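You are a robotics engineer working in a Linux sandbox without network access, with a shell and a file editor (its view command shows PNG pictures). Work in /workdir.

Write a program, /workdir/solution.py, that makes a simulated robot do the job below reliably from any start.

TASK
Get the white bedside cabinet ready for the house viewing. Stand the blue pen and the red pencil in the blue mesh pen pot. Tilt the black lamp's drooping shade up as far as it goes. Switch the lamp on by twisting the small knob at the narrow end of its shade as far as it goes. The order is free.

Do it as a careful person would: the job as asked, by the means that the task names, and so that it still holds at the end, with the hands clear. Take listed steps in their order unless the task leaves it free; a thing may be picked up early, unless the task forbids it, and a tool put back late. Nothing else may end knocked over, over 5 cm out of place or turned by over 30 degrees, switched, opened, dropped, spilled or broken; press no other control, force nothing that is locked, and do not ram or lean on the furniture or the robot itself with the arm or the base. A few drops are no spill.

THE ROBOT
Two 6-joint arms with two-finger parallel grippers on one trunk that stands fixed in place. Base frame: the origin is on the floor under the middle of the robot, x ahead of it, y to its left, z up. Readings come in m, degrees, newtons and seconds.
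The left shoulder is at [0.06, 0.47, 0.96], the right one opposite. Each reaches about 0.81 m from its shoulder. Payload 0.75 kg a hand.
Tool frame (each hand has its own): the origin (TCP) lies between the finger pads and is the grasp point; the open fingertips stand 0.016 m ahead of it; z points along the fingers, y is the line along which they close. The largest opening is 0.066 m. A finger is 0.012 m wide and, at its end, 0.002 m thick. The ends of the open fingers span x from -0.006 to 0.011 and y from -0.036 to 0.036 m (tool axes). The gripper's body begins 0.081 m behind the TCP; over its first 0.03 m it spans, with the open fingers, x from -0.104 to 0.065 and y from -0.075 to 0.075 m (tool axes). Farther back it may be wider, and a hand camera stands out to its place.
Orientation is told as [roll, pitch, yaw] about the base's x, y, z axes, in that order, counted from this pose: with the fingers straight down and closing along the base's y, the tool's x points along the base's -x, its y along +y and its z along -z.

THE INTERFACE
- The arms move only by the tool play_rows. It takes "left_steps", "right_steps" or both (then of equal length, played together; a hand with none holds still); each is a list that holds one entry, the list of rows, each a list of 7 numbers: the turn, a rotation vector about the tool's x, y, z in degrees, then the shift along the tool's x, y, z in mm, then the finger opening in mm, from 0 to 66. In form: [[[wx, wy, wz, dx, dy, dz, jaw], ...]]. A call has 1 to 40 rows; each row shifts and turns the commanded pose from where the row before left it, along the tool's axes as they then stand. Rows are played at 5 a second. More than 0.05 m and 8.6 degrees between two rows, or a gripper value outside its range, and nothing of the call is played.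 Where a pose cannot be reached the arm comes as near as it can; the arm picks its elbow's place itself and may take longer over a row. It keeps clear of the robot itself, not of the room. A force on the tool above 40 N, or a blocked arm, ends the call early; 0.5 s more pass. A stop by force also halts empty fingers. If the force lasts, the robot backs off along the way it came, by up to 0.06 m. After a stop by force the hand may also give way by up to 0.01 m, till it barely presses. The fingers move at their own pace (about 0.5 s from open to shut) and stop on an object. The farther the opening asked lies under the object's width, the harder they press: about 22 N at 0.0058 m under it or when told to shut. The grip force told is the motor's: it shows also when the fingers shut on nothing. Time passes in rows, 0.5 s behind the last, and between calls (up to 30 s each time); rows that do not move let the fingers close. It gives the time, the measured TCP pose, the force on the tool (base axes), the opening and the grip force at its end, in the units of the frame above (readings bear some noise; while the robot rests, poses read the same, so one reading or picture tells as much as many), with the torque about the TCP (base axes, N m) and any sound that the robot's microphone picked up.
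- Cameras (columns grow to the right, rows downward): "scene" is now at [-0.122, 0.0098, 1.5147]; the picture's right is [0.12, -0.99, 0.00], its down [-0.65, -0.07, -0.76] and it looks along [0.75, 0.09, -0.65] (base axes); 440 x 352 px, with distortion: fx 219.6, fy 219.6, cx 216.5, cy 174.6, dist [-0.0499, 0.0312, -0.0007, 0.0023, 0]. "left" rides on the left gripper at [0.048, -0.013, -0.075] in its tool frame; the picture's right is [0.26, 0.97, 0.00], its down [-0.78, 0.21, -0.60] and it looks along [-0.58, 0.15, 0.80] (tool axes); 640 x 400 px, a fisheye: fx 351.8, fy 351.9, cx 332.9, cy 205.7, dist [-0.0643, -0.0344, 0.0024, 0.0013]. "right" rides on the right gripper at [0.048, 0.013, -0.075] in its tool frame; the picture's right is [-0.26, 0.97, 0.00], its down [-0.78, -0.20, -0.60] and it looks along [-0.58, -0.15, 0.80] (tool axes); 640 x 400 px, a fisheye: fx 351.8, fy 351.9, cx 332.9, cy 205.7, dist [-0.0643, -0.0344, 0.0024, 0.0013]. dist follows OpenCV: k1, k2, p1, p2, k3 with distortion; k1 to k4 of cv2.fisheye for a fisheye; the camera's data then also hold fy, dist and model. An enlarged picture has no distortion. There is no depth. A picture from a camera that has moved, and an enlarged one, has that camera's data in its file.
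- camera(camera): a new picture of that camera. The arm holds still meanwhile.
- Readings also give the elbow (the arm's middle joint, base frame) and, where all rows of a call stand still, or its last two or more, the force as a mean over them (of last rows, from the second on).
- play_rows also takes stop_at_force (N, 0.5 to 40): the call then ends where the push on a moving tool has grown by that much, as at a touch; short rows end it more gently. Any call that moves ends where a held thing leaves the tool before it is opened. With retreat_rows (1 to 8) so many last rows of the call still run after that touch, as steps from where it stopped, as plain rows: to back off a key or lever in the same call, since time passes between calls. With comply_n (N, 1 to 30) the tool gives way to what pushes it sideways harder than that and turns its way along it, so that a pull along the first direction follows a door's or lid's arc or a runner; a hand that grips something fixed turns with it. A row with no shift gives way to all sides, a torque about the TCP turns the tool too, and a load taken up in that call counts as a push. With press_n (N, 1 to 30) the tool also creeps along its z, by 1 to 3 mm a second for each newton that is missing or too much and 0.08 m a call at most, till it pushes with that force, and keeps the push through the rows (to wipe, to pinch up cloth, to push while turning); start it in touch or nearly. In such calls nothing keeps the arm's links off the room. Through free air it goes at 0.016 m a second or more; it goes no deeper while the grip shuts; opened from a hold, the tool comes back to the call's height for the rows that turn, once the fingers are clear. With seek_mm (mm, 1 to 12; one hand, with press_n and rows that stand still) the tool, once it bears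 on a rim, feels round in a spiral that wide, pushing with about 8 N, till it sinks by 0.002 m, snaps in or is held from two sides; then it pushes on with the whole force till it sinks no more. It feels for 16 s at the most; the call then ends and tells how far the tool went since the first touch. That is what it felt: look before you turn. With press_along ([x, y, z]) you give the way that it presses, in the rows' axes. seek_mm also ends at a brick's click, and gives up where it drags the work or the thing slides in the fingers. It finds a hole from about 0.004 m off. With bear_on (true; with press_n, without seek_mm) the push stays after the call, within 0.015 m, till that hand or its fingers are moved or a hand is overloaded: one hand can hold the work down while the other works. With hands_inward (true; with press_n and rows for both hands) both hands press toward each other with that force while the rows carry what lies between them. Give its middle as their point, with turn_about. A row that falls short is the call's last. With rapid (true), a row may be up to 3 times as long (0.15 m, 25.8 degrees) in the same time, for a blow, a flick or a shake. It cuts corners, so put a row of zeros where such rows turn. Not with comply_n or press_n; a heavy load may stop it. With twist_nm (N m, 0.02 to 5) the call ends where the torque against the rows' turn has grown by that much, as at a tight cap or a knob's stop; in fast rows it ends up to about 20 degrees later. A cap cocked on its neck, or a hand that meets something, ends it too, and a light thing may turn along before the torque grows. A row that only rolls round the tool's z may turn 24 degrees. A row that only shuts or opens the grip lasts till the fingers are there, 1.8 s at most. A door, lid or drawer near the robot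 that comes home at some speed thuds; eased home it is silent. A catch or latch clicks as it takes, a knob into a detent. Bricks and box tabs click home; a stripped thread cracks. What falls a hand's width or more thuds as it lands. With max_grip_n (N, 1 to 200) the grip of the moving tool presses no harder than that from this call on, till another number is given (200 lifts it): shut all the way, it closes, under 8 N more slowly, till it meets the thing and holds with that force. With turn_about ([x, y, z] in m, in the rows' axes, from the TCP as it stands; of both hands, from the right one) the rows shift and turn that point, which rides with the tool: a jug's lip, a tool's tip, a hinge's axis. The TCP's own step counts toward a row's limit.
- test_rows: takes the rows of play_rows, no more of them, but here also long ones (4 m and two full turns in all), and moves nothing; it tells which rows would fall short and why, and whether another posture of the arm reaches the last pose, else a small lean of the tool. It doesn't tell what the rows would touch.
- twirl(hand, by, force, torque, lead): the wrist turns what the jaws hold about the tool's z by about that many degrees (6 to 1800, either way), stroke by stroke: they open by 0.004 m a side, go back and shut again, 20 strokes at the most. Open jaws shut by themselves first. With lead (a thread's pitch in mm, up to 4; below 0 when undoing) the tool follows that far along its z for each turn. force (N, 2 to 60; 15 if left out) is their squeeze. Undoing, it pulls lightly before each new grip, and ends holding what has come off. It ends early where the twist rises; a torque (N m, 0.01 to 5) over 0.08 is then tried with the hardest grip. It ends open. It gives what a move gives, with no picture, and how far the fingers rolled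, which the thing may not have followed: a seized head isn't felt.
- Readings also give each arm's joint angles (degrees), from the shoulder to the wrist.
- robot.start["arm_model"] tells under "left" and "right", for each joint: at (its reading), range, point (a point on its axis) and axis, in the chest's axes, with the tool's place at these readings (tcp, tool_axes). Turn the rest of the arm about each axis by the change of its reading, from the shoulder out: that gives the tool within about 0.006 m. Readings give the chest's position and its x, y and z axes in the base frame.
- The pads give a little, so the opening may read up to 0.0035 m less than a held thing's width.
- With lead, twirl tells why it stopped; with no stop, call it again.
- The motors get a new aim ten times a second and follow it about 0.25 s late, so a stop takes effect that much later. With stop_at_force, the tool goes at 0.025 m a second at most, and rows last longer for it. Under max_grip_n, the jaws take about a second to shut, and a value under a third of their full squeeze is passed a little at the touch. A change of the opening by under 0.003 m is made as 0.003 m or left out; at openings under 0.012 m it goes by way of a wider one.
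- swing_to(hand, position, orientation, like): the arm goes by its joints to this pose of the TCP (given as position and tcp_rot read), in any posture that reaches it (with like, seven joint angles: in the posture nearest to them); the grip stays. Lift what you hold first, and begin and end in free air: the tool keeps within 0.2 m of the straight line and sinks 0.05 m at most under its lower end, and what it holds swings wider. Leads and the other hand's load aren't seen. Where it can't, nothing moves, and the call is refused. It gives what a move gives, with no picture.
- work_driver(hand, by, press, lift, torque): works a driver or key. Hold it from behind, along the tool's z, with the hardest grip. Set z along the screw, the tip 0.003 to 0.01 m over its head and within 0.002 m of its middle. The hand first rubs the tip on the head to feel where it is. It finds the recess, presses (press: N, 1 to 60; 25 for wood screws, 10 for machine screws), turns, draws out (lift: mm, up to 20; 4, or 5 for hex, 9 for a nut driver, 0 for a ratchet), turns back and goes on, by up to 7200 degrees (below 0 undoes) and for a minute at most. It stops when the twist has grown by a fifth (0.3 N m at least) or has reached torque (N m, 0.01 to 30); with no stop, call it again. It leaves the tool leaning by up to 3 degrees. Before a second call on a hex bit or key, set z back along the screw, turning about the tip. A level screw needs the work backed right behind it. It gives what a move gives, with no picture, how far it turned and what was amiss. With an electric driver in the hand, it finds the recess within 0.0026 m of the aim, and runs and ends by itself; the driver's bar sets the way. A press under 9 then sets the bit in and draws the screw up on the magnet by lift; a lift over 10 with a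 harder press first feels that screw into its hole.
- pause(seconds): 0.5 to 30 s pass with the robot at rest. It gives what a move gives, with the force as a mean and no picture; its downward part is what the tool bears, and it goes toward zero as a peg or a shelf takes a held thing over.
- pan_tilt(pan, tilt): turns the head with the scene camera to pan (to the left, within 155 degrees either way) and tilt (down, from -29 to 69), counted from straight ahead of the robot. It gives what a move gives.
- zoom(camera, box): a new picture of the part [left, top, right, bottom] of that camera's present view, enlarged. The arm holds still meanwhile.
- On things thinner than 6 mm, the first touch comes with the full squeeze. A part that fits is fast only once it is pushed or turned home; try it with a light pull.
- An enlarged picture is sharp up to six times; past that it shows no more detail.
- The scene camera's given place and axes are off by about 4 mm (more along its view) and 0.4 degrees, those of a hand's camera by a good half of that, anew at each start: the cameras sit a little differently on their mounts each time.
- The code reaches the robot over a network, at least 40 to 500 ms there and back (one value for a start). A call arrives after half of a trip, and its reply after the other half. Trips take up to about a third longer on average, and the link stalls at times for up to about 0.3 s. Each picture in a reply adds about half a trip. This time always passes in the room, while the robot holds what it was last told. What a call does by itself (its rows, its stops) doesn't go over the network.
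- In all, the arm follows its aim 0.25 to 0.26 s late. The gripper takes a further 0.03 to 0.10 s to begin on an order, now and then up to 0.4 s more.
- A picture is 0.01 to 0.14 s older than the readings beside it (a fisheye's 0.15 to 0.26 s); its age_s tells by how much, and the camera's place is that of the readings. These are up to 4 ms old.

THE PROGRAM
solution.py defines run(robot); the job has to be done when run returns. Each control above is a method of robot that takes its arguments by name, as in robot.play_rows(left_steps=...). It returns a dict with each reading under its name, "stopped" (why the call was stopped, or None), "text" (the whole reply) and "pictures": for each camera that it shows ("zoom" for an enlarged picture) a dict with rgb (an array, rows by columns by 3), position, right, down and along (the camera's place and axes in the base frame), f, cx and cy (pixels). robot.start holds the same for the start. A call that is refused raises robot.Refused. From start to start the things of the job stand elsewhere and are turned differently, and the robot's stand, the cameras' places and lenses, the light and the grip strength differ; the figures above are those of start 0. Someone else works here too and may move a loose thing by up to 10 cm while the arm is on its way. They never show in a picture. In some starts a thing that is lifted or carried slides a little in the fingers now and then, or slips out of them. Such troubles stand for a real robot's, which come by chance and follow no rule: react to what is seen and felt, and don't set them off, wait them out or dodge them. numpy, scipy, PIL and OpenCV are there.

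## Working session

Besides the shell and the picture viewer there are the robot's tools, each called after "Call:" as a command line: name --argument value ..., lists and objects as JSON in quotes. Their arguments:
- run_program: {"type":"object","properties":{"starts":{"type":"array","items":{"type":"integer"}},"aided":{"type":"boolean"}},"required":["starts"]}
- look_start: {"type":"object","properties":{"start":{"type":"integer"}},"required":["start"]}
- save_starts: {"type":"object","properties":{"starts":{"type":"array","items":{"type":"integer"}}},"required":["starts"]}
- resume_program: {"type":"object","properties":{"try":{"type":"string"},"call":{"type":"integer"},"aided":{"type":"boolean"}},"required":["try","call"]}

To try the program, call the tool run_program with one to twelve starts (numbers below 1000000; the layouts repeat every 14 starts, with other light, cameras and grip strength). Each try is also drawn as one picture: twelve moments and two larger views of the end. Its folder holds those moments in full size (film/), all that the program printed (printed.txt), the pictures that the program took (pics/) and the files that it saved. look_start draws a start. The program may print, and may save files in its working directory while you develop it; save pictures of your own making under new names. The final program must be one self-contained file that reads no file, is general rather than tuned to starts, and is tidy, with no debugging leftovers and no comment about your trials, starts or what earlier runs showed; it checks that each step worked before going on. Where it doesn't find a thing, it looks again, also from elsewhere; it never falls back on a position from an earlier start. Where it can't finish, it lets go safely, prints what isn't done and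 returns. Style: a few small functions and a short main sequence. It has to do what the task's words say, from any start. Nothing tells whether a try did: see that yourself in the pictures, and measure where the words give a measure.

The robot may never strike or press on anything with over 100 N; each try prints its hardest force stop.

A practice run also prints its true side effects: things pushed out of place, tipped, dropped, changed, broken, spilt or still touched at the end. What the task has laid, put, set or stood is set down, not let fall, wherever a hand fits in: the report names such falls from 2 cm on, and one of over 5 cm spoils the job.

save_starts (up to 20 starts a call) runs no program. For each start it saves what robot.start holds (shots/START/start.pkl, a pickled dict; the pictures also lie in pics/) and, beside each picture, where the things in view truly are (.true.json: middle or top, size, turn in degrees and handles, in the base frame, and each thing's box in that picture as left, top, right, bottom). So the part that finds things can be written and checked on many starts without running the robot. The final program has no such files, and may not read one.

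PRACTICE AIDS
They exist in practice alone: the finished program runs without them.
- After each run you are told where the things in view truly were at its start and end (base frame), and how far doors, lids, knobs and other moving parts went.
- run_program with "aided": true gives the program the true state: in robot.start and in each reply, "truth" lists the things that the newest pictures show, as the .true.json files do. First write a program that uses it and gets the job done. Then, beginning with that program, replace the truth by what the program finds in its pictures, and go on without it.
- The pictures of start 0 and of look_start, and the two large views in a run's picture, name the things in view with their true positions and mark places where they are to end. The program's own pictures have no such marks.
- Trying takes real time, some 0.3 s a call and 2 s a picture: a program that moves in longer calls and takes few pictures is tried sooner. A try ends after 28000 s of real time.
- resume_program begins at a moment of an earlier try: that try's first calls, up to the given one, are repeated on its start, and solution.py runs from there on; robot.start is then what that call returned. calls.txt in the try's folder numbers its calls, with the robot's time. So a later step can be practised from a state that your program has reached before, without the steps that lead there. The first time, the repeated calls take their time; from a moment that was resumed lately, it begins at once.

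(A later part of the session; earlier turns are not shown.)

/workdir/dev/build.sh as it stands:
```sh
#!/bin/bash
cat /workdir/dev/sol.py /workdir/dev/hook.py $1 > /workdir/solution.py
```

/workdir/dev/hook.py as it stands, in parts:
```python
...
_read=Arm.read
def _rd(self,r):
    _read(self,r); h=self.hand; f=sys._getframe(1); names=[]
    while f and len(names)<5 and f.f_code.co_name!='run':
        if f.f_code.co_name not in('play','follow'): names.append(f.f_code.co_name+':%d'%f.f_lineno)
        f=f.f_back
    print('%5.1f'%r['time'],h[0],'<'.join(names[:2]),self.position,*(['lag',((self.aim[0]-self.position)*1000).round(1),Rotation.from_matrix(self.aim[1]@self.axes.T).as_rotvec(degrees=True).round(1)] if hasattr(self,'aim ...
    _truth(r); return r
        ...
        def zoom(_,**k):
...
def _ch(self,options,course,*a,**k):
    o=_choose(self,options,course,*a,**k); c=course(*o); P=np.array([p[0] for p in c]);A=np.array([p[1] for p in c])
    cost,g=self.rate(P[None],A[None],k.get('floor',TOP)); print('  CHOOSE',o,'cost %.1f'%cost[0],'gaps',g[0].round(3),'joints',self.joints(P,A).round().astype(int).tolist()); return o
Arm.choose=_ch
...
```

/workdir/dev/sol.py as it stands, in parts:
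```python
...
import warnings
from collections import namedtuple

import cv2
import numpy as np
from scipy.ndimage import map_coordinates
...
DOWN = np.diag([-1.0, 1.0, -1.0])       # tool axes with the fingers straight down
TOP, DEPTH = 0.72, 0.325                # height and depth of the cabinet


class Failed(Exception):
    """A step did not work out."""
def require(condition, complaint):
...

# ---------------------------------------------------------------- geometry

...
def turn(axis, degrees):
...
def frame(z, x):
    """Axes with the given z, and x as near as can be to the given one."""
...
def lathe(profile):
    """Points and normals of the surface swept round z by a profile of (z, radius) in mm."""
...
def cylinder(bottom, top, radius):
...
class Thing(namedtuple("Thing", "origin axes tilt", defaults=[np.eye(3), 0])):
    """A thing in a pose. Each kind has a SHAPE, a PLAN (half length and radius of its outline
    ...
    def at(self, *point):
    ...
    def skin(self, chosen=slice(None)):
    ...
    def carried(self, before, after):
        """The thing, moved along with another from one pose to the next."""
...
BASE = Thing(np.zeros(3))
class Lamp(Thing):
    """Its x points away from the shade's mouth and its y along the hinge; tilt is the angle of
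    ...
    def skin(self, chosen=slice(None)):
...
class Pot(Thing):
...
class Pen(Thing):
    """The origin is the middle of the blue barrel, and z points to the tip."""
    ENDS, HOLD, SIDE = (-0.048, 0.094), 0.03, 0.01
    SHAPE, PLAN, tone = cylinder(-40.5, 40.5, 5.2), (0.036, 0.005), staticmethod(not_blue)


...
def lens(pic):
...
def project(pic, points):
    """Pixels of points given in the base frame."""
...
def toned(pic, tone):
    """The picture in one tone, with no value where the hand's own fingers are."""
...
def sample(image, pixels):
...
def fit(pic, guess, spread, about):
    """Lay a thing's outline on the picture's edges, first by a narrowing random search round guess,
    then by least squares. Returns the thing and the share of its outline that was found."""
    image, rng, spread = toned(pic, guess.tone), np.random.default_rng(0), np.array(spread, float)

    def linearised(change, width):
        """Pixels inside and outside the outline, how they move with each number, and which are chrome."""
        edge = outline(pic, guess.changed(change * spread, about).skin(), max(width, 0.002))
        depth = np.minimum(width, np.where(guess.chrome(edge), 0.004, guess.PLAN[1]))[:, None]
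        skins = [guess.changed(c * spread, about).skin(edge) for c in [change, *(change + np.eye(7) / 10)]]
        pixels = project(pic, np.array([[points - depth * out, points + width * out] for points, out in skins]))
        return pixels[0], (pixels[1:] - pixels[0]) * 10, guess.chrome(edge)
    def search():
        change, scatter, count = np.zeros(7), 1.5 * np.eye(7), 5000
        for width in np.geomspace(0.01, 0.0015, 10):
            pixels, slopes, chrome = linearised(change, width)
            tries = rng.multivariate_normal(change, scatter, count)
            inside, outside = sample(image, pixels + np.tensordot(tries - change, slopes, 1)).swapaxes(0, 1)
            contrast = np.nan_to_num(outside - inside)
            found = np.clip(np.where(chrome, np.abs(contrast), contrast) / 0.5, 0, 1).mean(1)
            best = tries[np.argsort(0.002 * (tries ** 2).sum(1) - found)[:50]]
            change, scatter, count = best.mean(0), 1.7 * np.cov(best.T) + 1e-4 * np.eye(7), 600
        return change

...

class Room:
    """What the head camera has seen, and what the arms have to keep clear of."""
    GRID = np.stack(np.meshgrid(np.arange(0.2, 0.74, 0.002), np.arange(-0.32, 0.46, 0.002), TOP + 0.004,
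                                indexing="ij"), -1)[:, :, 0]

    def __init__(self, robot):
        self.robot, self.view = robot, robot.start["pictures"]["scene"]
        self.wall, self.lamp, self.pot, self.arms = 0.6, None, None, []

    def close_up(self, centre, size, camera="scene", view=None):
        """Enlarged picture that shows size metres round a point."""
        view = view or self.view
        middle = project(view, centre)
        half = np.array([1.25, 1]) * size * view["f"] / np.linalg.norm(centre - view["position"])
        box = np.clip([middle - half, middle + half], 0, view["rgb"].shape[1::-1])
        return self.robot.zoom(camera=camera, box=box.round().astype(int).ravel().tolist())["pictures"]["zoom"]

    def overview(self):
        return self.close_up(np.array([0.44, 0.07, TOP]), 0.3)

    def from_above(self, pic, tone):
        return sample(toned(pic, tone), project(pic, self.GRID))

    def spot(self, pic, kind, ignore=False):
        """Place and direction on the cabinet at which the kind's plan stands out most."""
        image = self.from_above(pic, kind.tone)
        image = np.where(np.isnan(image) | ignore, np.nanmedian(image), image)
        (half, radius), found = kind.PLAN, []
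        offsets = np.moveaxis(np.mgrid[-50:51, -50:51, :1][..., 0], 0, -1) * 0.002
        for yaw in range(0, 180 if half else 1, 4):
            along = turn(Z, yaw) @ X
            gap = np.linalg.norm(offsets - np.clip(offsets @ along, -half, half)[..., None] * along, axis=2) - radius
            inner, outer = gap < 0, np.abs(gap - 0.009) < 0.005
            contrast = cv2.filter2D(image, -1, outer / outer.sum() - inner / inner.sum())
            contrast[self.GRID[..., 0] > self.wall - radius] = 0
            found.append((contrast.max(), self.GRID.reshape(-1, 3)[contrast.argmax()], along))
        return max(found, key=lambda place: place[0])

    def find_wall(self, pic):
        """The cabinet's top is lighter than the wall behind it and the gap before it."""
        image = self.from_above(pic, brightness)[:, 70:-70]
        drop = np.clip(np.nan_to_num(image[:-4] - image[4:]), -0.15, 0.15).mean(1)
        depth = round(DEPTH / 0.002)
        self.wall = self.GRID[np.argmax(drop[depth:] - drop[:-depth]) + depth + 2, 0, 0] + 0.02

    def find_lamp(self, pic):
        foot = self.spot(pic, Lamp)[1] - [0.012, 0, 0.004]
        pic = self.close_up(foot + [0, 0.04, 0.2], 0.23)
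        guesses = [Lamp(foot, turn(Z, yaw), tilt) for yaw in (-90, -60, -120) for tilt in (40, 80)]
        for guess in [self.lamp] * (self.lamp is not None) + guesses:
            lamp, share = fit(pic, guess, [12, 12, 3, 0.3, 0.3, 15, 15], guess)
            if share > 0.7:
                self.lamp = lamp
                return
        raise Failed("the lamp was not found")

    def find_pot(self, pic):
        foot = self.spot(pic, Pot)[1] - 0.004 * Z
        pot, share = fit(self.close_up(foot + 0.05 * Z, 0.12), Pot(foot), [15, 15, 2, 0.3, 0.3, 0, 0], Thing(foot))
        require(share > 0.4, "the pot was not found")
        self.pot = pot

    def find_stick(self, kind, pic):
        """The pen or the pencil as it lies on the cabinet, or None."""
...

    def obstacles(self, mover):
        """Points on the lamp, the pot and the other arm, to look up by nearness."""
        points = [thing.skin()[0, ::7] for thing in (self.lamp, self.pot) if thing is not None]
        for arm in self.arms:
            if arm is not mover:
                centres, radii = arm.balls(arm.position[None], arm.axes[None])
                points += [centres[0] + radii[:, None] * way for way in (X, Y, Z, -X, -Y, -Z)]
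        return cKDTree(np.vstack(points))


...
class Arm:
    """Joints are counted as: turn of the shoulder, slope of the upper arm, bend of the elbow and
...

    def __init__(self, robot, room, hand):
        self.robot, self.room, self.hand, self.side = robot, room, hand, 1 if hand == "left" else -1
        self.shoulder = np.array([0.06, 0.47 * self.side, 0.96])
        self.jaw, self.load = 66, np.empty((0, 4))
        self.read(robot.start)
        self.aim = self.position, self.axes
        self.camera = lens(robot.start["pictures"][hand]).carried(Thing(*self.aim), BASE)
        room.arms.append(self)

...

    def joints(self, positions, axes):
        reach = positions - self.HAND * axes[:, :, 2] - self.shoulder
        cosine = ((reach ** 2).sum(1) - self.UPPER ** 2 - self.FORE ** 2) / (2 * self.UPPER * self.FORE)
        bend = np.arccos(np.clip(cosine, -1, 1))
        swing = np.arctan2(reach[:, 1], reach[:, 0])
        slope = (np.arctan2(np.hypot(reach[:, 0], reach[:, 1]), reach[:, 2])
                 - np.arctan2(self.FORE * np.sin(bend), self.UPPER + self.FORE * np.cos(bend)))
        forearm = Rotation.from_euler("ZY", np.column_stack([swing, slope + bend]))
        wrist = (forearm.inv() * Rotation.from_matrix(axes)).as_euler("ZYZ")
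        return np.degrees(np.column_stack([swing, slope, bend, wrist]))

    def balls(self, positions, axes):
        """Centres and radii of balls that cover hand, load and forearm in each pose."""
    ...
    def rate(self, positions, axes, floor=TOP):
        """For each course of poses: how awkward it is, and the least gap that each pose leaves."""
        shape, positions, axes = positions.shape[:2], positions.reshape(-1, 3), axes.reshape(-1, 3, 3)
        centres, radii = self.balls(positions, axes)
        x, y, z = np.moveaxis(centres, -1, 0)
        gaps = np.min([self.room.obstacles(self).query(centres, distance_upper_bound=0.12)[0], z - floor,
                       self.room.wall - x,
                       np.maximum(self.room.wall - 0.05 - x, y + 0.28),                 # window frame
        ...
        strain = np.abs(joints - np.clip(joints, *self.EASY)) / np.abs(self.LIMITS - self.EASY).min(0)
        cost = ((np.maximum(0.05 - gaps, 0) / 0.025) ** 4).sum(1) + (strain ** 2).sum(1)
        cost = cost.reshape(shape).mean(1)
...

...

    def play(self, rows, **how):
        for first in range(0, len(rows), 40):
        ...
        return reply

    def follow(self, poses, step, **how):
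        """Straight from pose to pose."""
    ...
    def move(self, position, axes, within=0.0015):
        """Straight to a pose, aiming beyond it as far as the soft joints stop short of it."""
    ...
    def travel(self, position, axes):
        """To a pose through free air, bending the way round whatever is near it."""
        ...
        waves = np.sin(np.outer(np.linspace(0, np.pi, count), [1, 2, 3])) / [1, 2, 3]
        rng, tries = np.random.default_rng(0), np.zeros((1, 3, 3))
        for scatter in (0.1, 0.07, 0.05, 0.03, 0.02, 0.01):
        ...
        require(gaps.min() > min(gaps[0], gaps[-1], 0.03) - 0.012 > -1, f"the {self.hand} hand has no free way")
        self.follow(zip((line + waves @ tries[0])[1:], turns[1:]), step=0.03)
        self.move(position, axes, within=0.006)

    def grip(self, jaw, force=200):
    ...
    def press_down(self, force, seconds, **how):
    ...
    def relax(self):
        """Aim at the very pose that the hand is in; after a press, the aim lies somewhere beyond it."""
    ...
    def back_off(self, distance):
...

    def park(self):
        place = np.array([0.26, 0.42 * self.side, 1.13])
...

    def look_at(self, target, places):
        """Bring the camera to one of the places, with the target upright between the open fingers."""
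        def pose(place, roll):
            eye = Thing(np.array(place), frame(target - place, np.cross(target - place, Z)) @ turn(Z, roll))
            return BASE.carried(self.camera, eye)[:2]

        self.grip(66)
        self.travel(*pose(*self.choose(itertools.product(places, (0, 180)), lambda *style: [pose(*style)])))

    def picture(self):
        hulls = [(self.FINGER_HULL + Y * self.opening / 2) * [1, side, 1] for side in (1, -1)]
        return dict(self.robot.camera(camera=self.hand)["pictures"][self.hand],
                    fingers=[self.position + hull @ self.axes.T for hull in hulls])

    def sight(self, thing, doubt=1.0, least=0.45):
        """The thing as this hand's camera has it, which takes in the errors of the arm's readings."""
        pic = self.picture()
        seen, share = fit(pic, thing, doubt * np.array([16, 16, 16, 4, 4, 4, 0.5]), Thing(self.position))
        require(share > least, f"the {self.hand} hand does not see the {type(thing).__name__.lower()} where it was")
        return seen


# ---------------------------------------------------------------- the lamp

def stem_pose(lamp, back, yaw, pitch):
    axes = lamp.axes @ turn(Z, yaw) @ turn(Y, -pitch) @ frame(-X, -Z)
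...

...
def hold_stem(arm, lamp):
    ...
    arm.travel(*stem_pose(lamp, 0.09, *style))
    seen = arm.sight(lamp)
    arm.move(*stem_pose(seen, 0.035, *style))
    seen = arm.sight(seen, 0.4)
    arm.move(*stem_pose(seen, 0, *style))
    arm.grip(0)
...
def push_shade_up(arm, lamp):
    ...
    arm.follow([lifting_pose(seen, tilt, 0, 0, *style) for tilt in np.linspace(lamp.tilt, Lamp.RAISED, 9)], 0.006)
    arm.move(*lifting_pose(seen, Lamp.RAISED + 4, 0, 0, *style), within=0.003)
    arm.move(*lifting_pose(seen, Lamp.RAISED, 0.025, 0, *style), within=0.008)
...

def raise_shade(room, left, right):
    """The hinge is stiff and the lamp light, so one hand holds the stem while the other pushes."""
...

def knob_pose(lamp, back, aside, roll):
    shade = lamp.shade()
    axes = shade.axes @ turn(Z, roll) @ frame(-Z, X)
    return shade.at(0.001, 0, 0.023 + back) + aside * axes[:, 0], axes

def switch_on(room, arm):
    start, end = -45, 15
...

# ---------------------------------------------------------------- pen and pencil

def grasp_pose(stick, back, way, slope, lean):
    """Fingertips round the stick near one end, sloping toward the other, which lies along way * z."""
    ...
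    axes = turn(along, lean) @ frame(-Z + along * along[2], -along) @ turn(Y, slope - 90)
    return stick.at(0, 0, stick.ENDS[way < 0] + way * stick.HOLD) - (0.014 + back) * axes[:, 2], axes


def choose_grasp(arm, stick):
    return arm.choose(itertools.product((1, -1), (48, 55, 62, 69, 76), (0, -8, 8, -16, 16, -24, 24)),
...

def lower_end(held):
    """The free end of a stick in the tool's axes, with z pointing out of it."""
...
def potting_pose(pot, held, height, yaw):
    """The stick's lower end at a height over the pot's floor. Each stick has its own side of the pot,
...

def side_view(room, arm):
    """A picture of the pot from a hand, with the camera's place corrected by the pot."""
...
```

```bash
cd /workdir/dev; python3 - <<'EOF'
s=open('sol.py').read()
def rep(a,b,n=1):
    global s
    assert s.count(a)>=1,a
    s=s.replace(a,b)
def between(a,b,new):
    global s
    i=s.index(a); j=s.index(b,i) if b else len(s); s=s[:i]+new+s[j:]
rep('from collections import namedtuple\n','from collections import namedtuple\nfrom contextlib import suppress\nfrom functools import partial\n')
rep('''    ENDS, HOLD, SIDE = (-0.048, 0.094), 0.03, 0.01
    SHAPE, PLAN, tone = cylinder(-40.5, 40.5, 5.2), (0.036, 0.005), staticmethod(not_blue)''','''    ENDS, HOLD, SIDE = (-0.05, 0.092), 0.03, 0.01
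    SHAPE = lathe([(-41, 2.5), (-41, 3.3), (-36, 4.6), (0, 4.85), (40.5, 4.6), (40.5, 3.6)])
    PLAN, tone = (0.036, 0.005), staticmethod(not_blue)''')
# ---- Room
between('class Room:','    def from_above','''class Room:
    """What has been seen, and what the arms have to keep clear of."""
    GRID = np.stack(np.meshgrid(np.arange(0.2, 0.74, 0.002), np.arange(-0.32, 0.46, 0.002), TOP + 0.004,
                                indexing="ij"), -1)[:, :, 0]
    MIDDLE = np.array([0.44, 0.07, TOP])

    def __init__(self, robot):
        self.robot, self.head = robot, dict(robot.start["pictures"]["scene"], camera="scene")
        self.wall, self.lamp, self.pot = 0.6, None, None
        self.left, self.right = Arm(self, "left"), Arm(self, "right")

    def close_up(self, view, centre, size):
        """Enlarged picture that shows size metres round a point of a camera's view."""
        middle = project(view, centre)
        half = np.array([1.25, 1]) * size * view["f"] / np.linalg.norm(centre - view["position"])
        box = np.clip([middle - half, middle + half], 0, view["rgb"].shape[1::-1]).round().astype(int)
        pic = self.robot.zoom(camera=view["camera"], box=box.ravel().tolist())["pictures"]["zoom"]
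        return dict(pic, fingers=view.get("fingers", []))

    def views(self):
        """The cabinet from the head and, for as long as more views are asked for, from the hands."""
        yield self.head
        for arm, x, y, z in ((self.left, 0.44, 0.27, 1.12), (self.left, 0.3, 0.12, 1.08), (self.right, 0.3, -0.2, 1.05)):
            with suppress(Failed):
                arm.look_at(self.MIDDLE + 0.08 * Y * arm.side, [(x, y, z), (x - 0.05, y + 0.04 * arm.side, z)])
                yield arm.picture()
                arm.park()

    def find(self, kind):
        for view in self.views():
            thing = {Lamp: self.lamp_in, Pot: self.pot_in}.get(kind, partial(self.stick_in, kind))(view)
            if thing is not None:
                return thing
        raise Failed(f"the {kind.__name__.lower()} was not found")

''')
between('    def spot(','    def obstacles','''    def spot(self, pic, kind, ignore=False):
        """The place and direction on the cabinet at which the kind's plan stands out most."""
        image = self.from_above(pic, kind.tone)
        image = np.where(np.isnan(image) | ignore, np.nanmedian(image), image)
        (half, radius), found = kind.PLAN, []
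        offsets = np.moveaxis(np.mgrid[-50:51, -50:51, :1][..., 0], 0, -1) * 0.002
        for yaw in range(0, 180 if half else 1, 4):
            along = turn(Z, yaw) @ X
            gap = np.linalg.norm(offsets - np.clip(offsets @ along, -half, half)[..., None] * along, axis=2) - radius
            inner, outer = gap < 0, np.abs(gap - 0.009) < 0.005
            contrast = cv2.filter2D(image, -1, outer / outer.sum() - inner / inner.sum())
            contrast[self.GRID[..., 0] > self.wall - radius] = 0
            found.append((contrast.max(), self.GRID.reshape(-1, 3)[contrast.argmax()], along))
        return max(found, key=lambda place: place[0])[1:]

    def find_wall(self):
        """The cabinet's top is lighter than the wall behind it and the gap before it."""
        image = self.from_above(self.close_up(self.head, self.MIDDLE, 0.3), brightness)[:, 70:-70]
        drop = np.clip(np.nan_to_num(image[:-4] - image[4:]), -0.15, 0.15).mean(1)
        depth = round(DEPTH / 0.002)
        self.wall = self.GRID[np.argmax(drop[depth:] - drop[:-depth]) + depth + 2, 0, 0] + 0.02

    def lamp_in(self, view):
        foot = self.spot(self.close_up(view, self.MIDDLE, 0.3), Lamp)[0] - [0.012, 0, 0.004]
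        pic, askew = self.close_up(view, foot + [0, 0.04, 0.2], 0.23), 0.3 if view is self.head else 3
        guesses = [Lamp(foot, turn(Z, yaw), tilt) for yaw in (-90, -60, -120) for tilt in (40, 80)]
        for guess in [self.lamp] * (self.lamp is not None) + guesses:
            lamp, share = fit(pic, guess, [12, 12, 3, askew, askew, 15, 15], guess)
            if share > 0.7:
                return lamp

    def pot_in(self, view):
        pot = Pot(self.spot(self.close_up(view, self.MIDDLE, 0.3), Pot)[0] - 0.004 * Z)
        askew = 0.3 if view is self.head else 3
        pot, share = fit(self.close_up(view, pot.at(0, 0, 0.05), 0.12), pot, [15, 15, 2, askew, askew, 0, 0], pot)
        return pot if share > 0.5 else None

    def stick_in(self, kind, view):
        """The pen or the pencil as it lies on the cabinet."""
        pic = self.close_up(view, self.MIDDLE, 0.3)
        heights = np.linspace(0, Pot.HEIGHT, 8)[:, None, None, None] / (pic["position"][2] - TOP)
        sight_lines = self.GRID + heights * (pic["position"] - self.GRID)
        pot = self.pot if view is self.head else self.pot_in(view) or self.pot
        behind_pot = np.linalg.norm((sight_lines - pot.origin)[..., :2], axis=-1).min(0) < Pot.RADIUS + 0.008
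        place, along = self.spot(pic, kind, behind_pot)
        pic, stick = self.close_up(view, place, 0.12), kind(place, frame(along, Z))
        stick, share = fit(pic, stick, [1, 4, 8, 4, 0.3, 0, 0], stick)
        beyond = sample(toned(pic, brightness), project(pic, np.array([stick.at(0, 0, z) for z in (-0.058, 0.058)])))
        if beyond[0] < beyond[1]:                                   # the pen's black grip is next to its tip
            stick = kind(stick.origin, stick.axes @ DOWN)
        return stick if share > 0.45 else None

    def survey(self):
        """With the arms out of the way, see where the lamp and the pot stand."""
        self.left.park()
        self.right.park()
        self.find_wall()
        self.lamp = self.find(Lamp)
        self.pot = self.find(Pot)

''')
between('    def obstacles','# ------------------------------------------------------------','''    def obstacles(self, mover):
        """Points on the lamp, the pot and the other arm, to look up by nearness."""
        other = self.right if mover is self.left else self.left
        centres, radii = other.balls(other.position[None], other.axes[None])
        return cKDTree(np.vstack([centres[0] + radii[:, None] * way for way in (X, Y, Z, -X, -Y, -Z)]
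                                 + [thing.skin()[0, ::7] for thing in (self.lamp, self.pot) if thing]))


''')
between('    def __init__(self, robot, room, hand):','    def joints','''    def __init__(self, room, hand):
        self.robot, self.room, self.hand, self.side = room.robot, room, hand, 1 if hand == "left" else -1
        self.shoulder = np.array([0.06, 0.47 * self.side, 0.96])
        self.jaw, self.load, self.clicks = 66, np.empty((0, 4)), 0
        self.read(self.robot.start)
        self.aim = self.position, self.axes
        self.camera = lens(self.robot.start["pictures"][hand]).carried(Thing(*self.aim), BASE)

    def read(self, reply):
        self.position, self.opening = np.array(reply[self.hand + "_position"]), reply[self.hand + "_opening"]
        self.axes = Rotation.from_euler("xyz", reply[self.hand + "_tcp_rot"], degrees=True).as_matrix() @ DOWN
        self.posture = reply[self.hand + "_joint angles"]
        self.clicks += "click" in str(reply.get("heard"))
        return reply

''')
rep('"""For each course of poses: how awkward it is, and the least gap that each pose leaves."""','"""For each course of poses: how awkward it is, and for each pose the least gap that it leaves\n        and by how many degrees it is out of reach."""')
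between('        cost = ((np.maximum(0.05 - gaps','    def play(','''        excess = np.abs(joints - np.clip(joints, *self.LIMITS)).max(1)
        cost = ((np.maximum(0.05 - gaps, 0) / 0.025) ** 4).sum(1) + (strain ** 2).sum(1) + 300 * excess
        return cost.reshape(shape).mean(1), gaps.min(1).reshape(shape), excess.reshape(shape)

    def choose(self, options, course, dislike=lambda *option: 0, floor=TOP):
        """The option whose course of poses suits the arm best."""
        options = list(options)
        courses = [course(*option) for option in options]
        cost, _, excess = self.rate(*(np.array([[pose[i] for pose in c] for c in courses]) for i in (0, 1)), floor)
        best = np.argmin(cost + [dislike(*option) for option in options])
        require(excess[best].max() < 2, f"it is out of the {self.hand} arm's reach")
        return options[best]

''')
between('        rng, tries = np.random.default_rng(0), np.zeros((1, 3, 3))','        self.follow(zip(','''        tries = np.zeros((1, 3, 3))
        for scatter in (0.1, 0.07, 0.05, 0.03, 0.02, 0.01):
            tries = np.vstack([tries, RANDOM.choice(tries, 100) + RANDOM.normal(0, scatter, (100, 3, 3))])
            cost, gaps, excess = self.rate(line + waves @ tries, np.tile(turns, (len(tries), 1, 1, 1)))
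            best = np.argsort(cost + 30 * (tries ** 2).sum((1, 2)))[:5]
            tries, gaps, excess = tries[best], gaps[best[0]], excess[best[0]]
        require(gaps.min() > min(gaps[0], gaps[-1], 0.03) - 0.012 and excess.max() < excess[0] + 3,
                f"the {self.hand} hand has no free way")
''')
rep("TOP, DEPTH = 0.72, 0.325                # height and depth of the cabinet\n","TOP, DEPTH = 0.72, 0.325                # height and depth of the cabinet\nRANDOM = np.random.default_rng(0)\n")
rep("image, rng, spread = toned(pic, guess.tone), np.random.default_rng(0), np.array(spread, float)","image, spread = toned(pic, guess.tone), np.array(spread, float)")
rep("rng.multivariate_normal","RANDOM.multivariate_normal")
between('    def look_at(','# ---------------------------------------------------------------- the lamp','''    def look_at(self, target, places):
        """Bring the camera to one of the places, with the target upright between the open fingers."""
        def pose(place, roll):
            eye = Thing(np.array(place), frame(target - place, np.cross(target - place, Z)) @ turn(Z, roll))
            return BASE.carried(self.camera, eye)[:2]

        self.grip(66)
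        self.travel(*pose(*self.choose(itertools.product(places, (0, 180)), lambda *style: [pose(*style)])))

    def picture(self):
        hulls = [(self.FINGER_HULL + Y * self.opening / 2) * [1, side, 1] for side in (1, -1)]
        return dict(self.robot.camera(camera=self.hand)["pictures"][self.hand], camera=self.hand,
                    fingers=[self.position + hull @ self.axes.T for hull in hulls])

    def sight(self, thing, spread):
        """The thing as this hand's camera has it, which takes in the errors of the arm's readings."""
        seen, share = fit(self.picture(), thing, spread, Thing(self.position))
        require(share > 0.5, f"the {self.hand} hand does not see the {type(thing).__name__.lower()} where it was")
        return seen


''')
rep("    def __init__(self, room, hand):","    def __init__(self, room, hand):")
rep("""    def sight(self, thing, spread):""","""    def sight(self, thing, spread):""")
between('def stem_pose','def stem_pose','''ROUGH = np.array([14, 14, 12, 3.5, 3.5, 3.5, 0.5])      # how far a hand may be from where it is read


''')
rep("seen = arm.sight(lamp)\n","seen = arm.sight(lamp, ROUGH)\n")
rep("seen = arm.sight(seen, 0.4)\n    arm.move(*stem_pose","seen = arm.sight(seen, ROUGH / 3)\n    arm.move(*stem_pose")
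rep("Lamp.RAISED + 4, 0, 0, *style), within=0.003)","Lamp.RAISED + 5, 0, 0, *style), within=0.009)")
between('def raise_shade','def knob_pose','''def shade_is_up(room):
    return room.lamp.tilt > Lamp.RAISED - 3


def raise_shade(room):
    """The hinge is stiff and the lamp light, so one hand holds the stem while the other pushes."""
    hold_stem(room.right, room.lamp)
    push_shade_up(room.left, room.lamp)
    room.lamp = room.lamp._replace(tilt=Lamp.RAISED)
    room.right.relax()
    room.right.grip(66)
    room.right.back_off(0.09)


''')
between('def switch_on','# ---------------------------------------------------------------- pen and pencil','''def twist_knob(arm, lamp):
    """One stroke of 60 degrees, with a grip so light that it slips at the knob's stop."""
    arm.move(*knob_pose(lamp, 0, 0))
    arm.grip(0, 12)
    require(0.006 < arm.opening < 0.013, "the knob is not in the fingers")
    arm.follow([(arm.aim[0], arm.aim[1] @ turn(Z, -60))], 0.01)
    require(arm.opening > 0.006, "the knob slid out of the fingers")
    arm.relax()
    arm.grip(24)


def switch_on(room):
    """The switch clicks half way, and two more strokes take it well up to its stop."""
    arm = room.right
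    arm.grip(66)
    arm.travel(*knob_pose(room.lamp, 0.06, 0.07))
    seen = arm.sight(room.lamp, ROUGH)
    arm.move(*knob_pose(seen, 0.03, 0.04), within=0.004)
    seen = arm.sight(seen, ROUGH / 3)
    arm.move(*knob_pose(seen, 0.015, 0))
    seen = arm.sight(seen, ROUGH / 4)
    arm.grip(24)
    for _ in range(3):
        twist_knob(arm, seen)
    arm.back_off(0.06)
    room.twisted = True


def lamp_is_on(room):
    if not room.twisted:
        return False
    mouth = room.lamp.shade().at(0, 0, -0.12)
    room.left.look_at(mouth, itertools.product((0.28, 0.34), (0.32, 0.38), (1.05, 1.12)))
    pic = room.left.picture()
    return True


''')
rep('''def knob_pose(lamp, back, aside, roll):
    shade = lamp.shade()
    axes = shade.axes @ turn(Z, roll) @ frame(-Z, X)''','''def knob_pose(lamp, back, aside):
    shade = lamp.shade()
    axes = shade.axes @ turn(Z, -45) @ frame(-Z, X)''')
rep("self.wall, self.lamp, self.pot = 0.6, None, None","self.wall, self.lamp, self.pot, self.twisted = 0.6, None, None, False")
between('def choose_grasp','def lower_end','''def touch_down(arm, stick, style):
    """Straddle the stick and lower the fingertips onto the cabinet; that tells its height, too."""
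    position, axes = grasp_pose(stick, 0, *style)
    arm.move(position + 0.012 * Z, axes, within=0.003)
    arm.press_down(3, 2)
    print("   TOUCH", type(stick).__name__, style, ((arm.position - position) * 1000).round(1))
    return arm.sight(stick._replace(origin=stick.origin + (arm.position[2] - position[2]) * Z), [8, 8, 1, 2, 2, 2, 0])


def pick_up(arm, stick):
    """Returns the stick's pose in the tool's axes."""
    arm.grip(66)
    style = arm.choose(itertools.product((1, -1), (48, 55, 62, 69, 76), (0, -8, 8, -16, 16, -24, 24)),
                       lambda *style: [grasp_pose(stick, back, *style) for back in (0.07, 0.035, 0)],
                       lambda way, slope, lean: ((slope - 65) / 12) ** 2 + (lean / 7) ** 2, floor=TOP - 0.035)
    arm.travel(*grasp_pose(stick, 0.1, *style))
    seen = arm.sight(stick._replace(origin=stick.origin + 0.005 * Z), [16, 16, 0, 2, 2, 4, 0])
    arm.move(*grasp_pose(seen, 0.04, *style), within=0.004)
    seen = arm.sight(seen, [8, 8, 0, 2, 2, 2, 0])
    arm.grip(36)
    for _ in range(3):
        seen = touch_down(arm, seen, style)
        miss = np.abs((grasp_pose(seen, 0, *style)[0] - arm.position) @ arm.axes)
        print("   MISS", (miss * 1000).round(1))
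        if miss[0] < 0.006 and miss[1] < 0.004:
            break
    held = seen.carried(Thing(arm.position, arm.axes), BASE)
    arm.grip(0)
    arm.relax()
    require(0.003 < arm.opening < 0.015, "the fingers closed on nothing")
    held = held._replace(origin=held.origin * [1, 0, 1], axes=frame(held.axes[:, 2] * [1, 0, 1], Y))
    arm.load = np.array([[*held.at(0, 0, z), 0.008] for z in np.linspace(*held.ENDS, 7)])
    arm.source = arm.aim
    arm.back_off(0.07)
    return held


''')
rep('''    return stick.at(0, 0, stick.ENDS[way < 0] + way * stick.HOLD) - (0.014 + back) * axes[:, 2], axes''','''    return stick.at(0, 0, stick.ENDS[way < 0] + way * stick.HOLD) - (0.012 + back) * axes[:, 2], axes''')
between('def side_view',None,'''def side_view(room):
    """A picture of the pot from the right hand, with the camera's place corrected by the pot."""
    pic = room.close_up(room.right.picture(), room.pot.at(0, 0, 0.12), 0.19)
    seen, share = fit(pic, room.pot, ROUGH, Thing(room.right.position))
    require(share > 0.5, "the right hand does not see the pot")
    eye = lens(pic).carried(seen, room.pot)
    return dict(pic, position=eye.origin, fingers=[], **dict(zip(("right", "down", "along"), eye.axes.T)))


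def locate_held(room, held):
    """Where the stick really is, from two sides; again in the tool's axes."""
    hand = Thing(room.left.position, room.left.axes)
    stick = held.carried(BASE, hand)
    front, side = room.close_up(room.head, stick.origin, 0.14), side_view(room)
    for pic, shift, spin in ((front, 16, 12), (side, 14, 8), (front, 4, 2)):
        about = Thing(stick.origin, frame(stick.origin - pic["position"], Z))
        stick, share = fit(pic, stick, [shift, shift, 0, 0, 0, spin, 0], about)
        require(share > 0.35, "it is not seen in the hand")
    print("   STICK", stick.at(0, 0, np.mean(stick.ENDS)), stick.axes[:, 2])
    return stick.carried(hand, BASE)


def hang_over_pot(room, held):
    """Bring the stick's lower end just above the pot, until both cameras show it there."""
    arm, pot = room.left, None
    for _ in range(6):
        if pot is None or np.linalg.norm(room.pot.origin - pot.origin) > 0.02:
            pot = room.pot
            yaw, = arm.choose(itertools.product(range(-150, 1, 15)),
                              lambda yaw: [potting_pose(pot, held, height, yaw) for height in (0.15, 0.12, 0)],
                              lambda yaw: ((yaw + 90) / 40) ** 2, floor=TOP - 0.04)
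            arm.travel(*potting_pose(pot, held, 0.145, yaw))
        else:
            arm.move(*potting_pose(room.pot, held, 0.115, yaw), within=0.004)
        room.pot = room.pot_in(room.head) or room.pot
        held = locate_held(room, held)
        miss = potting_pose(room.pot, held, 0.115, yaw)[0] - arm.position
        if np.linalg.norm(miss) < 0.012:
            return held, yaw
    raise Failed("it does not come to hang over the pot")


def set_down(arm):
    """Lower what the hand holds until it is borne, and leave it there."""
    arm.press_down(2, 2.4)
    arm.room.close_up(arm.room.head, arm.room.pot.at(0, 0, 0.08), 0.12)
    arm.relax()
    arm.grip(30)
    arm.load = np.empty((0, 4))
    arm.move(arm.position + 0.04 * Z - 0.05 * arm.axes[:, 2], arm.axes, within=0.02)


def put_in_pot(kind, room):
    stick = room.find(kind)
    room.right.look_at(room.pot.at(0, 0, 0.12), itertools.product((0.24, 0.28), (-0.24, -0.18), (0.92, 0.97)))
    held, yaw = hang_over_pot(room, pick_up(room.left, stick))
    for height in (0.105, 0.06, 0.015):
        room.left.move(*potting_pose(room.pot, held, height, yaw), within=0.005)
    print("   FLOOR at", potting_pose(room.pot, held, 0, yaw)[0])
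    set_down(room.left)
    room.potted.add(kind)


def is_in_pot(kind, room):
    if kind in room.potted:
        side_view(room) if room.right.position[2] < 1.05 else None
    return kind in room.potted


# ---------------------------------------------------------------- the job

def let_go(arm):
    """After a mishap: lay a held stick back where it came from, open the hand and draw it back."""
    troubles = Failed, arm.robot.Refused
    with suppress(*troubles):
        arm.grip(arm.jaw)
        if len(arm.load) and arm.opening > 0.003:
            with suppress(*troubles):
                arm.travel(arm.source[0] - 0.07 * arm.source[1][:, 2], arm.source[1])
                arm.move(arm.source[0] + 0.015 * Z, arm.source[1], within=0.005)
            set_down(arm)
    arm.load = np.empty((0, 4))
    if not arm.parked():
        for step in (arm.relax, partial(arm.grip, 66), partial(arm.back_off, 0.06)):
            with suppress(*troubles):
                step()


def accomplish(room, name, is_done, do):
    """Look, act and look again, until the step is seen to be done."""
    for tries_left in range(4, -1, -1):
        try:
            room.survey()
            if is_done(room):
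                return True
            if tries_left:
                do(room)
        except (Failed, room.robot.Refused) as trouble:
            print(f"{name}: {trouble}")
            let_go(room.left)
            let_go(room.right)
    return False


def run(robot):
    room = Room(robot)
    steps = [("raising the shade", shade_is_up, raise_shade),
             ("standing the pen in the pot", partial(is_in_pot, Pen), partial(put_in_pot, Pen)),
             ("standing the pencil in the pot", partial(is_in_pot, Pencil), partial(put_in_pot, Pencil)),
             ("switching the lamp on", lamp_is_on, switch_on)]
    for _ in range(2):                      # a later step may have undone an earlier one
        undone = [step[0] for step in steps if not accomplish(room, *step)]
    for arm in (room.left, room.right):
        with suppress(Failed, robot.Refused):
            arm.park()
    print("Not done: " + ", ".join(undone) if undone else "All done.")
''')
rep("self.wall, self.lamp, self.pot, self.twisted = 0.6, None, None, False","self.wall, self.lamp, self.pot, self.twisted, self.potted = 0.6, None, None, False, set()")
between('    def park(self):','    def look_at','''    def parked(self):
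        return np.linalg.norm(self.position - self.home) < 0.02

    def park(self):
        if not self.parked():
            self.travel(self.home, DOWN)

''')
rep("        self.shoulder = np.array([0.06, 0.47 * self.side, 0.96])\n","        self.shoulder, self.home = np.array([(0.06, 0.47 * self.side, 0.96), (0.26, 0.42 * self.side, 1.13)])\n")
open('sol.py','w').write(s)

h=open('hook.py').read()
h=h.replace("_n=[0];","""import builtins
_log=open('log.txt','w'); _now=[0.]
def print(*a,**k):
    builtins.print(*a,file=_log,flush=True)
    if not str(a[0]).startswith((' ',)) and not str(a[0])[:1].isdigit(): builtins.print('%.0f'%_now[0],*[str(x)[:140] for x in a],flush=True)
_n=[0];""")
h=h.replace("    _read(self,r); h=self.hand;","    _read(self,r); _now[0]=r['time']; h=self.hand;")
h=h.replace("cost,g=self.rate(","cost,g,_=self.rate(")
open('hook.py','w').write(h)
EOF
: > none.py; ./build.sh none.py; python3 -c "import ast;ast.parse(open('/workdir/solution.py').read())"; python3 -m pyflakes sol.py 2>&1 | head
```

```text
python3.13: No module named pyflakes
```

Call:
run_program --starts '[5,0,3]' --aided true

```text
start 5: the program ran to its end; ended at 599 s after 321 calls; force stops 0; side effects: none; picture: runs/017_start5/film.png
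truly, at the start (base frame, m): pen middle [0.34, 0.121, 0.725], turned 119.0 degrees; pen pot middle [0.408, 0.267, 0.769], turned 179.0 degrees; pencil middle [0.557, 0.085, 0.724], turned 108.0 degrees; lamp shade middle [0.447, -0.001, 0.986], turned to -28.0 degrees (shut -30.0, open 35.0); lamp switch middle [0.454, -0.053, 1.063], turned to -0.0 degrees (shut 0.0, open 90.0); desk lamp middle [0.46, -0.095, 0.871], turned -82.0 degrees
truly, at the end (base frame, m): pen middle [0.408, 0.26, 0.783], turned -57.0 degrees; pen pot middle [0.408, 0.267, 0.769], turned 180.0 degrees; pencil middle [0.424, 0.257, 0.797], turned -65.0 degrees; lamp shade middle [0.461, 0.001, 1.047], turned to 34.9 degrees (shut -30.0, open 35.0); lamp switch middle [0.468, -0.091, 1.035], turned to 89.9 degrees (shut 0.0, open 90.0)
truly, parts that move: lamp shade turns from -30 (shut) to 35 (open) degrees: -28 at the start, -28.4 to 35 on the way, 34.9 at the end; lamp switch turns from 0 (shut) to 90 (open) degrees: -0 at the start, -0 to 90 on the way, 89.9 at the end; tide pools book cover turns from 0 (shut) to 180 (open) degrees: -0 at the start, -0 to -0 on the way, -0 at the end; cabinet left door turns from 0 (shut) to 105 (open) degrees: 0 at the start, 0 to 0 on the way, 0 at the end; cabinet right door turns from 0 (shut) to 105 (open) degrees: 0 at the start, 0 to 0 on the way, 0 at the end
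165 standing the pen in the pot: stopped in row 7 (left hand): the held thing left the tool; the commanded pose is now the measured one
598 All done.

start 0: the program ran to its end; ended at 1100 s after 583 calls; force stops 0; side effects: none; picture: runs/017_start0/film.png
truly, at the start (base frame, m): pen middle [0.35, 0.306, 0.725], turned -23.0 degrees; pen pot middle [0.538, 0.269, 0.769], turned 44.0 degrees; pencil middle [0.438, 0.101, 0.724], turned -16.0 degrees; lamp shade middle [0.447, -0.001, 0.986], turned to -28.0 degrees (shut -30.0, open 35.0)
truly, at the end (base frame, m): pen middle [0.539, 0.265, 0.783], turned -43.0 degrees; pen pot middle [0.537, 0.271, 0.769], turned 45.0 degrees; pencil middle [0.555, 0.266, 0.796], turned 128.0 degrees; lamp shade middle [0.478, 0.011, 1.028], turned to 14.7 degrees (shut -30.0, open 35.0)
truly, parts that move: lamp shade turns from -30 (shut) to 35 (open) degrees: -28 at the start, -28.4 to 35 on the way, 14.7 at the end; lamp switch turns from 0 (shut) to 90 (open) degrees: -0 at the start, -0 to 90 on the way, 88.3 at the end; tide pools book cover turns from 0 (shut) to 180 (open) degrees: -0 at the start, -0 to -0 on the way, -0 at the end; cabinet left door turns from 0 (shut) to 105 (open) degrees: 0 at the start, 0 to 0 on the way, 0 at the end; cabinet right door turns from 0 (shut) to 105 (open) degrees: 0 at the start, 0 to 0 on the way, 0 at the end
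434 switching the lamp on: stopped in row 6 (right hand): the held thing left the tool; the commanded pose is now the measured one
515 switching the lamp on: stopped in row 9 (right hand): the held thing left the tool; the commanded pose is now the measured one
584 switching the lamp on: stopped in row 9 (right hand): the held thing left the tool; the commanded pose is now the measured one
651 switching the lamp on: stopped in row 9 (right hand): the held thing left the tool; the commanded pose is now the measured one
757 raising the shade: the left hand did not get there
878 switching the lamp on: stopped in row 8 (right hand): the held thing left the tool; the commanded pose is now the measured one
944 switching the lamp on: the knob is not in the fingers
1011 switching the lamp on: stopped in row 9 (right hand): the held thing left the tool; the commanded pose is now the measured one
1076 switching the lamp on: stopped in row 9 (right hand): the held thing left the tool; the commanded pose is now the measured one
1094 Not done: switching the lamp on

start 3: the program ran to its end; ended at 618 s after 432 calls; force stops 0; side effects: none; picture: runs/017_start3/film.png
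truly, at the start (base frame, m): pen middle [0.314, 0.139, 0.725], turned 37.0 degrees; pen pot middle [0.398, 0.305, 0.769], turned -179.0 degrees; pencil middle [0.535, 0.112, 0.724], turned -65.0 degrees; lamp shade middle [0.447, -0.001, 0.986], turned to -28.0 degrees (shut -30.0, open 35.0); lamp switch middle [0.454, -0.053, 1.063], turned to -0.0 degrees (shut 0.0, open 90.0); desk lamp middle [0.46, -0.095, 0.871], turned -82.0 degrees
truly, at the end (base frame, m): pen middle [0.3, 0.262, 0.782], turned 106.0 degrees; pen pot middle [0.306, 0.269, 0.769], turned 173.0 degrees; pencil middle [0.315, 0.256, 0.795], turned 104.0 degrees; lamp shade middle [0.472, 0.006, 1.047], turned to 34.9 degrees (shut -30.0, open 35.0)
truly, parts that move: lamp shade turns from -30 (shut) to 35 (open) degrees: -28 at the start, -28.3 to 35 on the way, 34.9 at the end; lamp switch turns from 0 (shut) to 90 (open) degrees: -0 at the start, -0 to 90 on the way, 90 at the end; cabinet left door turns from 0 (shut) to 105 (open) degrees: 0 at the start, 0 to 0 on the way, 0 at the end; tide pools book cover turns from 0 (shut) to 180 (open) degrees: -0 at the start, -0 to -0 on the way, -0 at the end; cabinet right door turns from 0 (shut) to 105 (open) degrees: 0 at the start, 0 to 0 on the way, 0 at the end
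125 standing the pen in the pot: the fingers closed on nothing
356 switching the lamp on: stopped in row 1 (right hand): the held thing left the tool; the commanded pose is now the measured one
405 switching the lamp on: the knob is not in the fingers
567 raising the shade: the left hand did not get there
618 All done.
```

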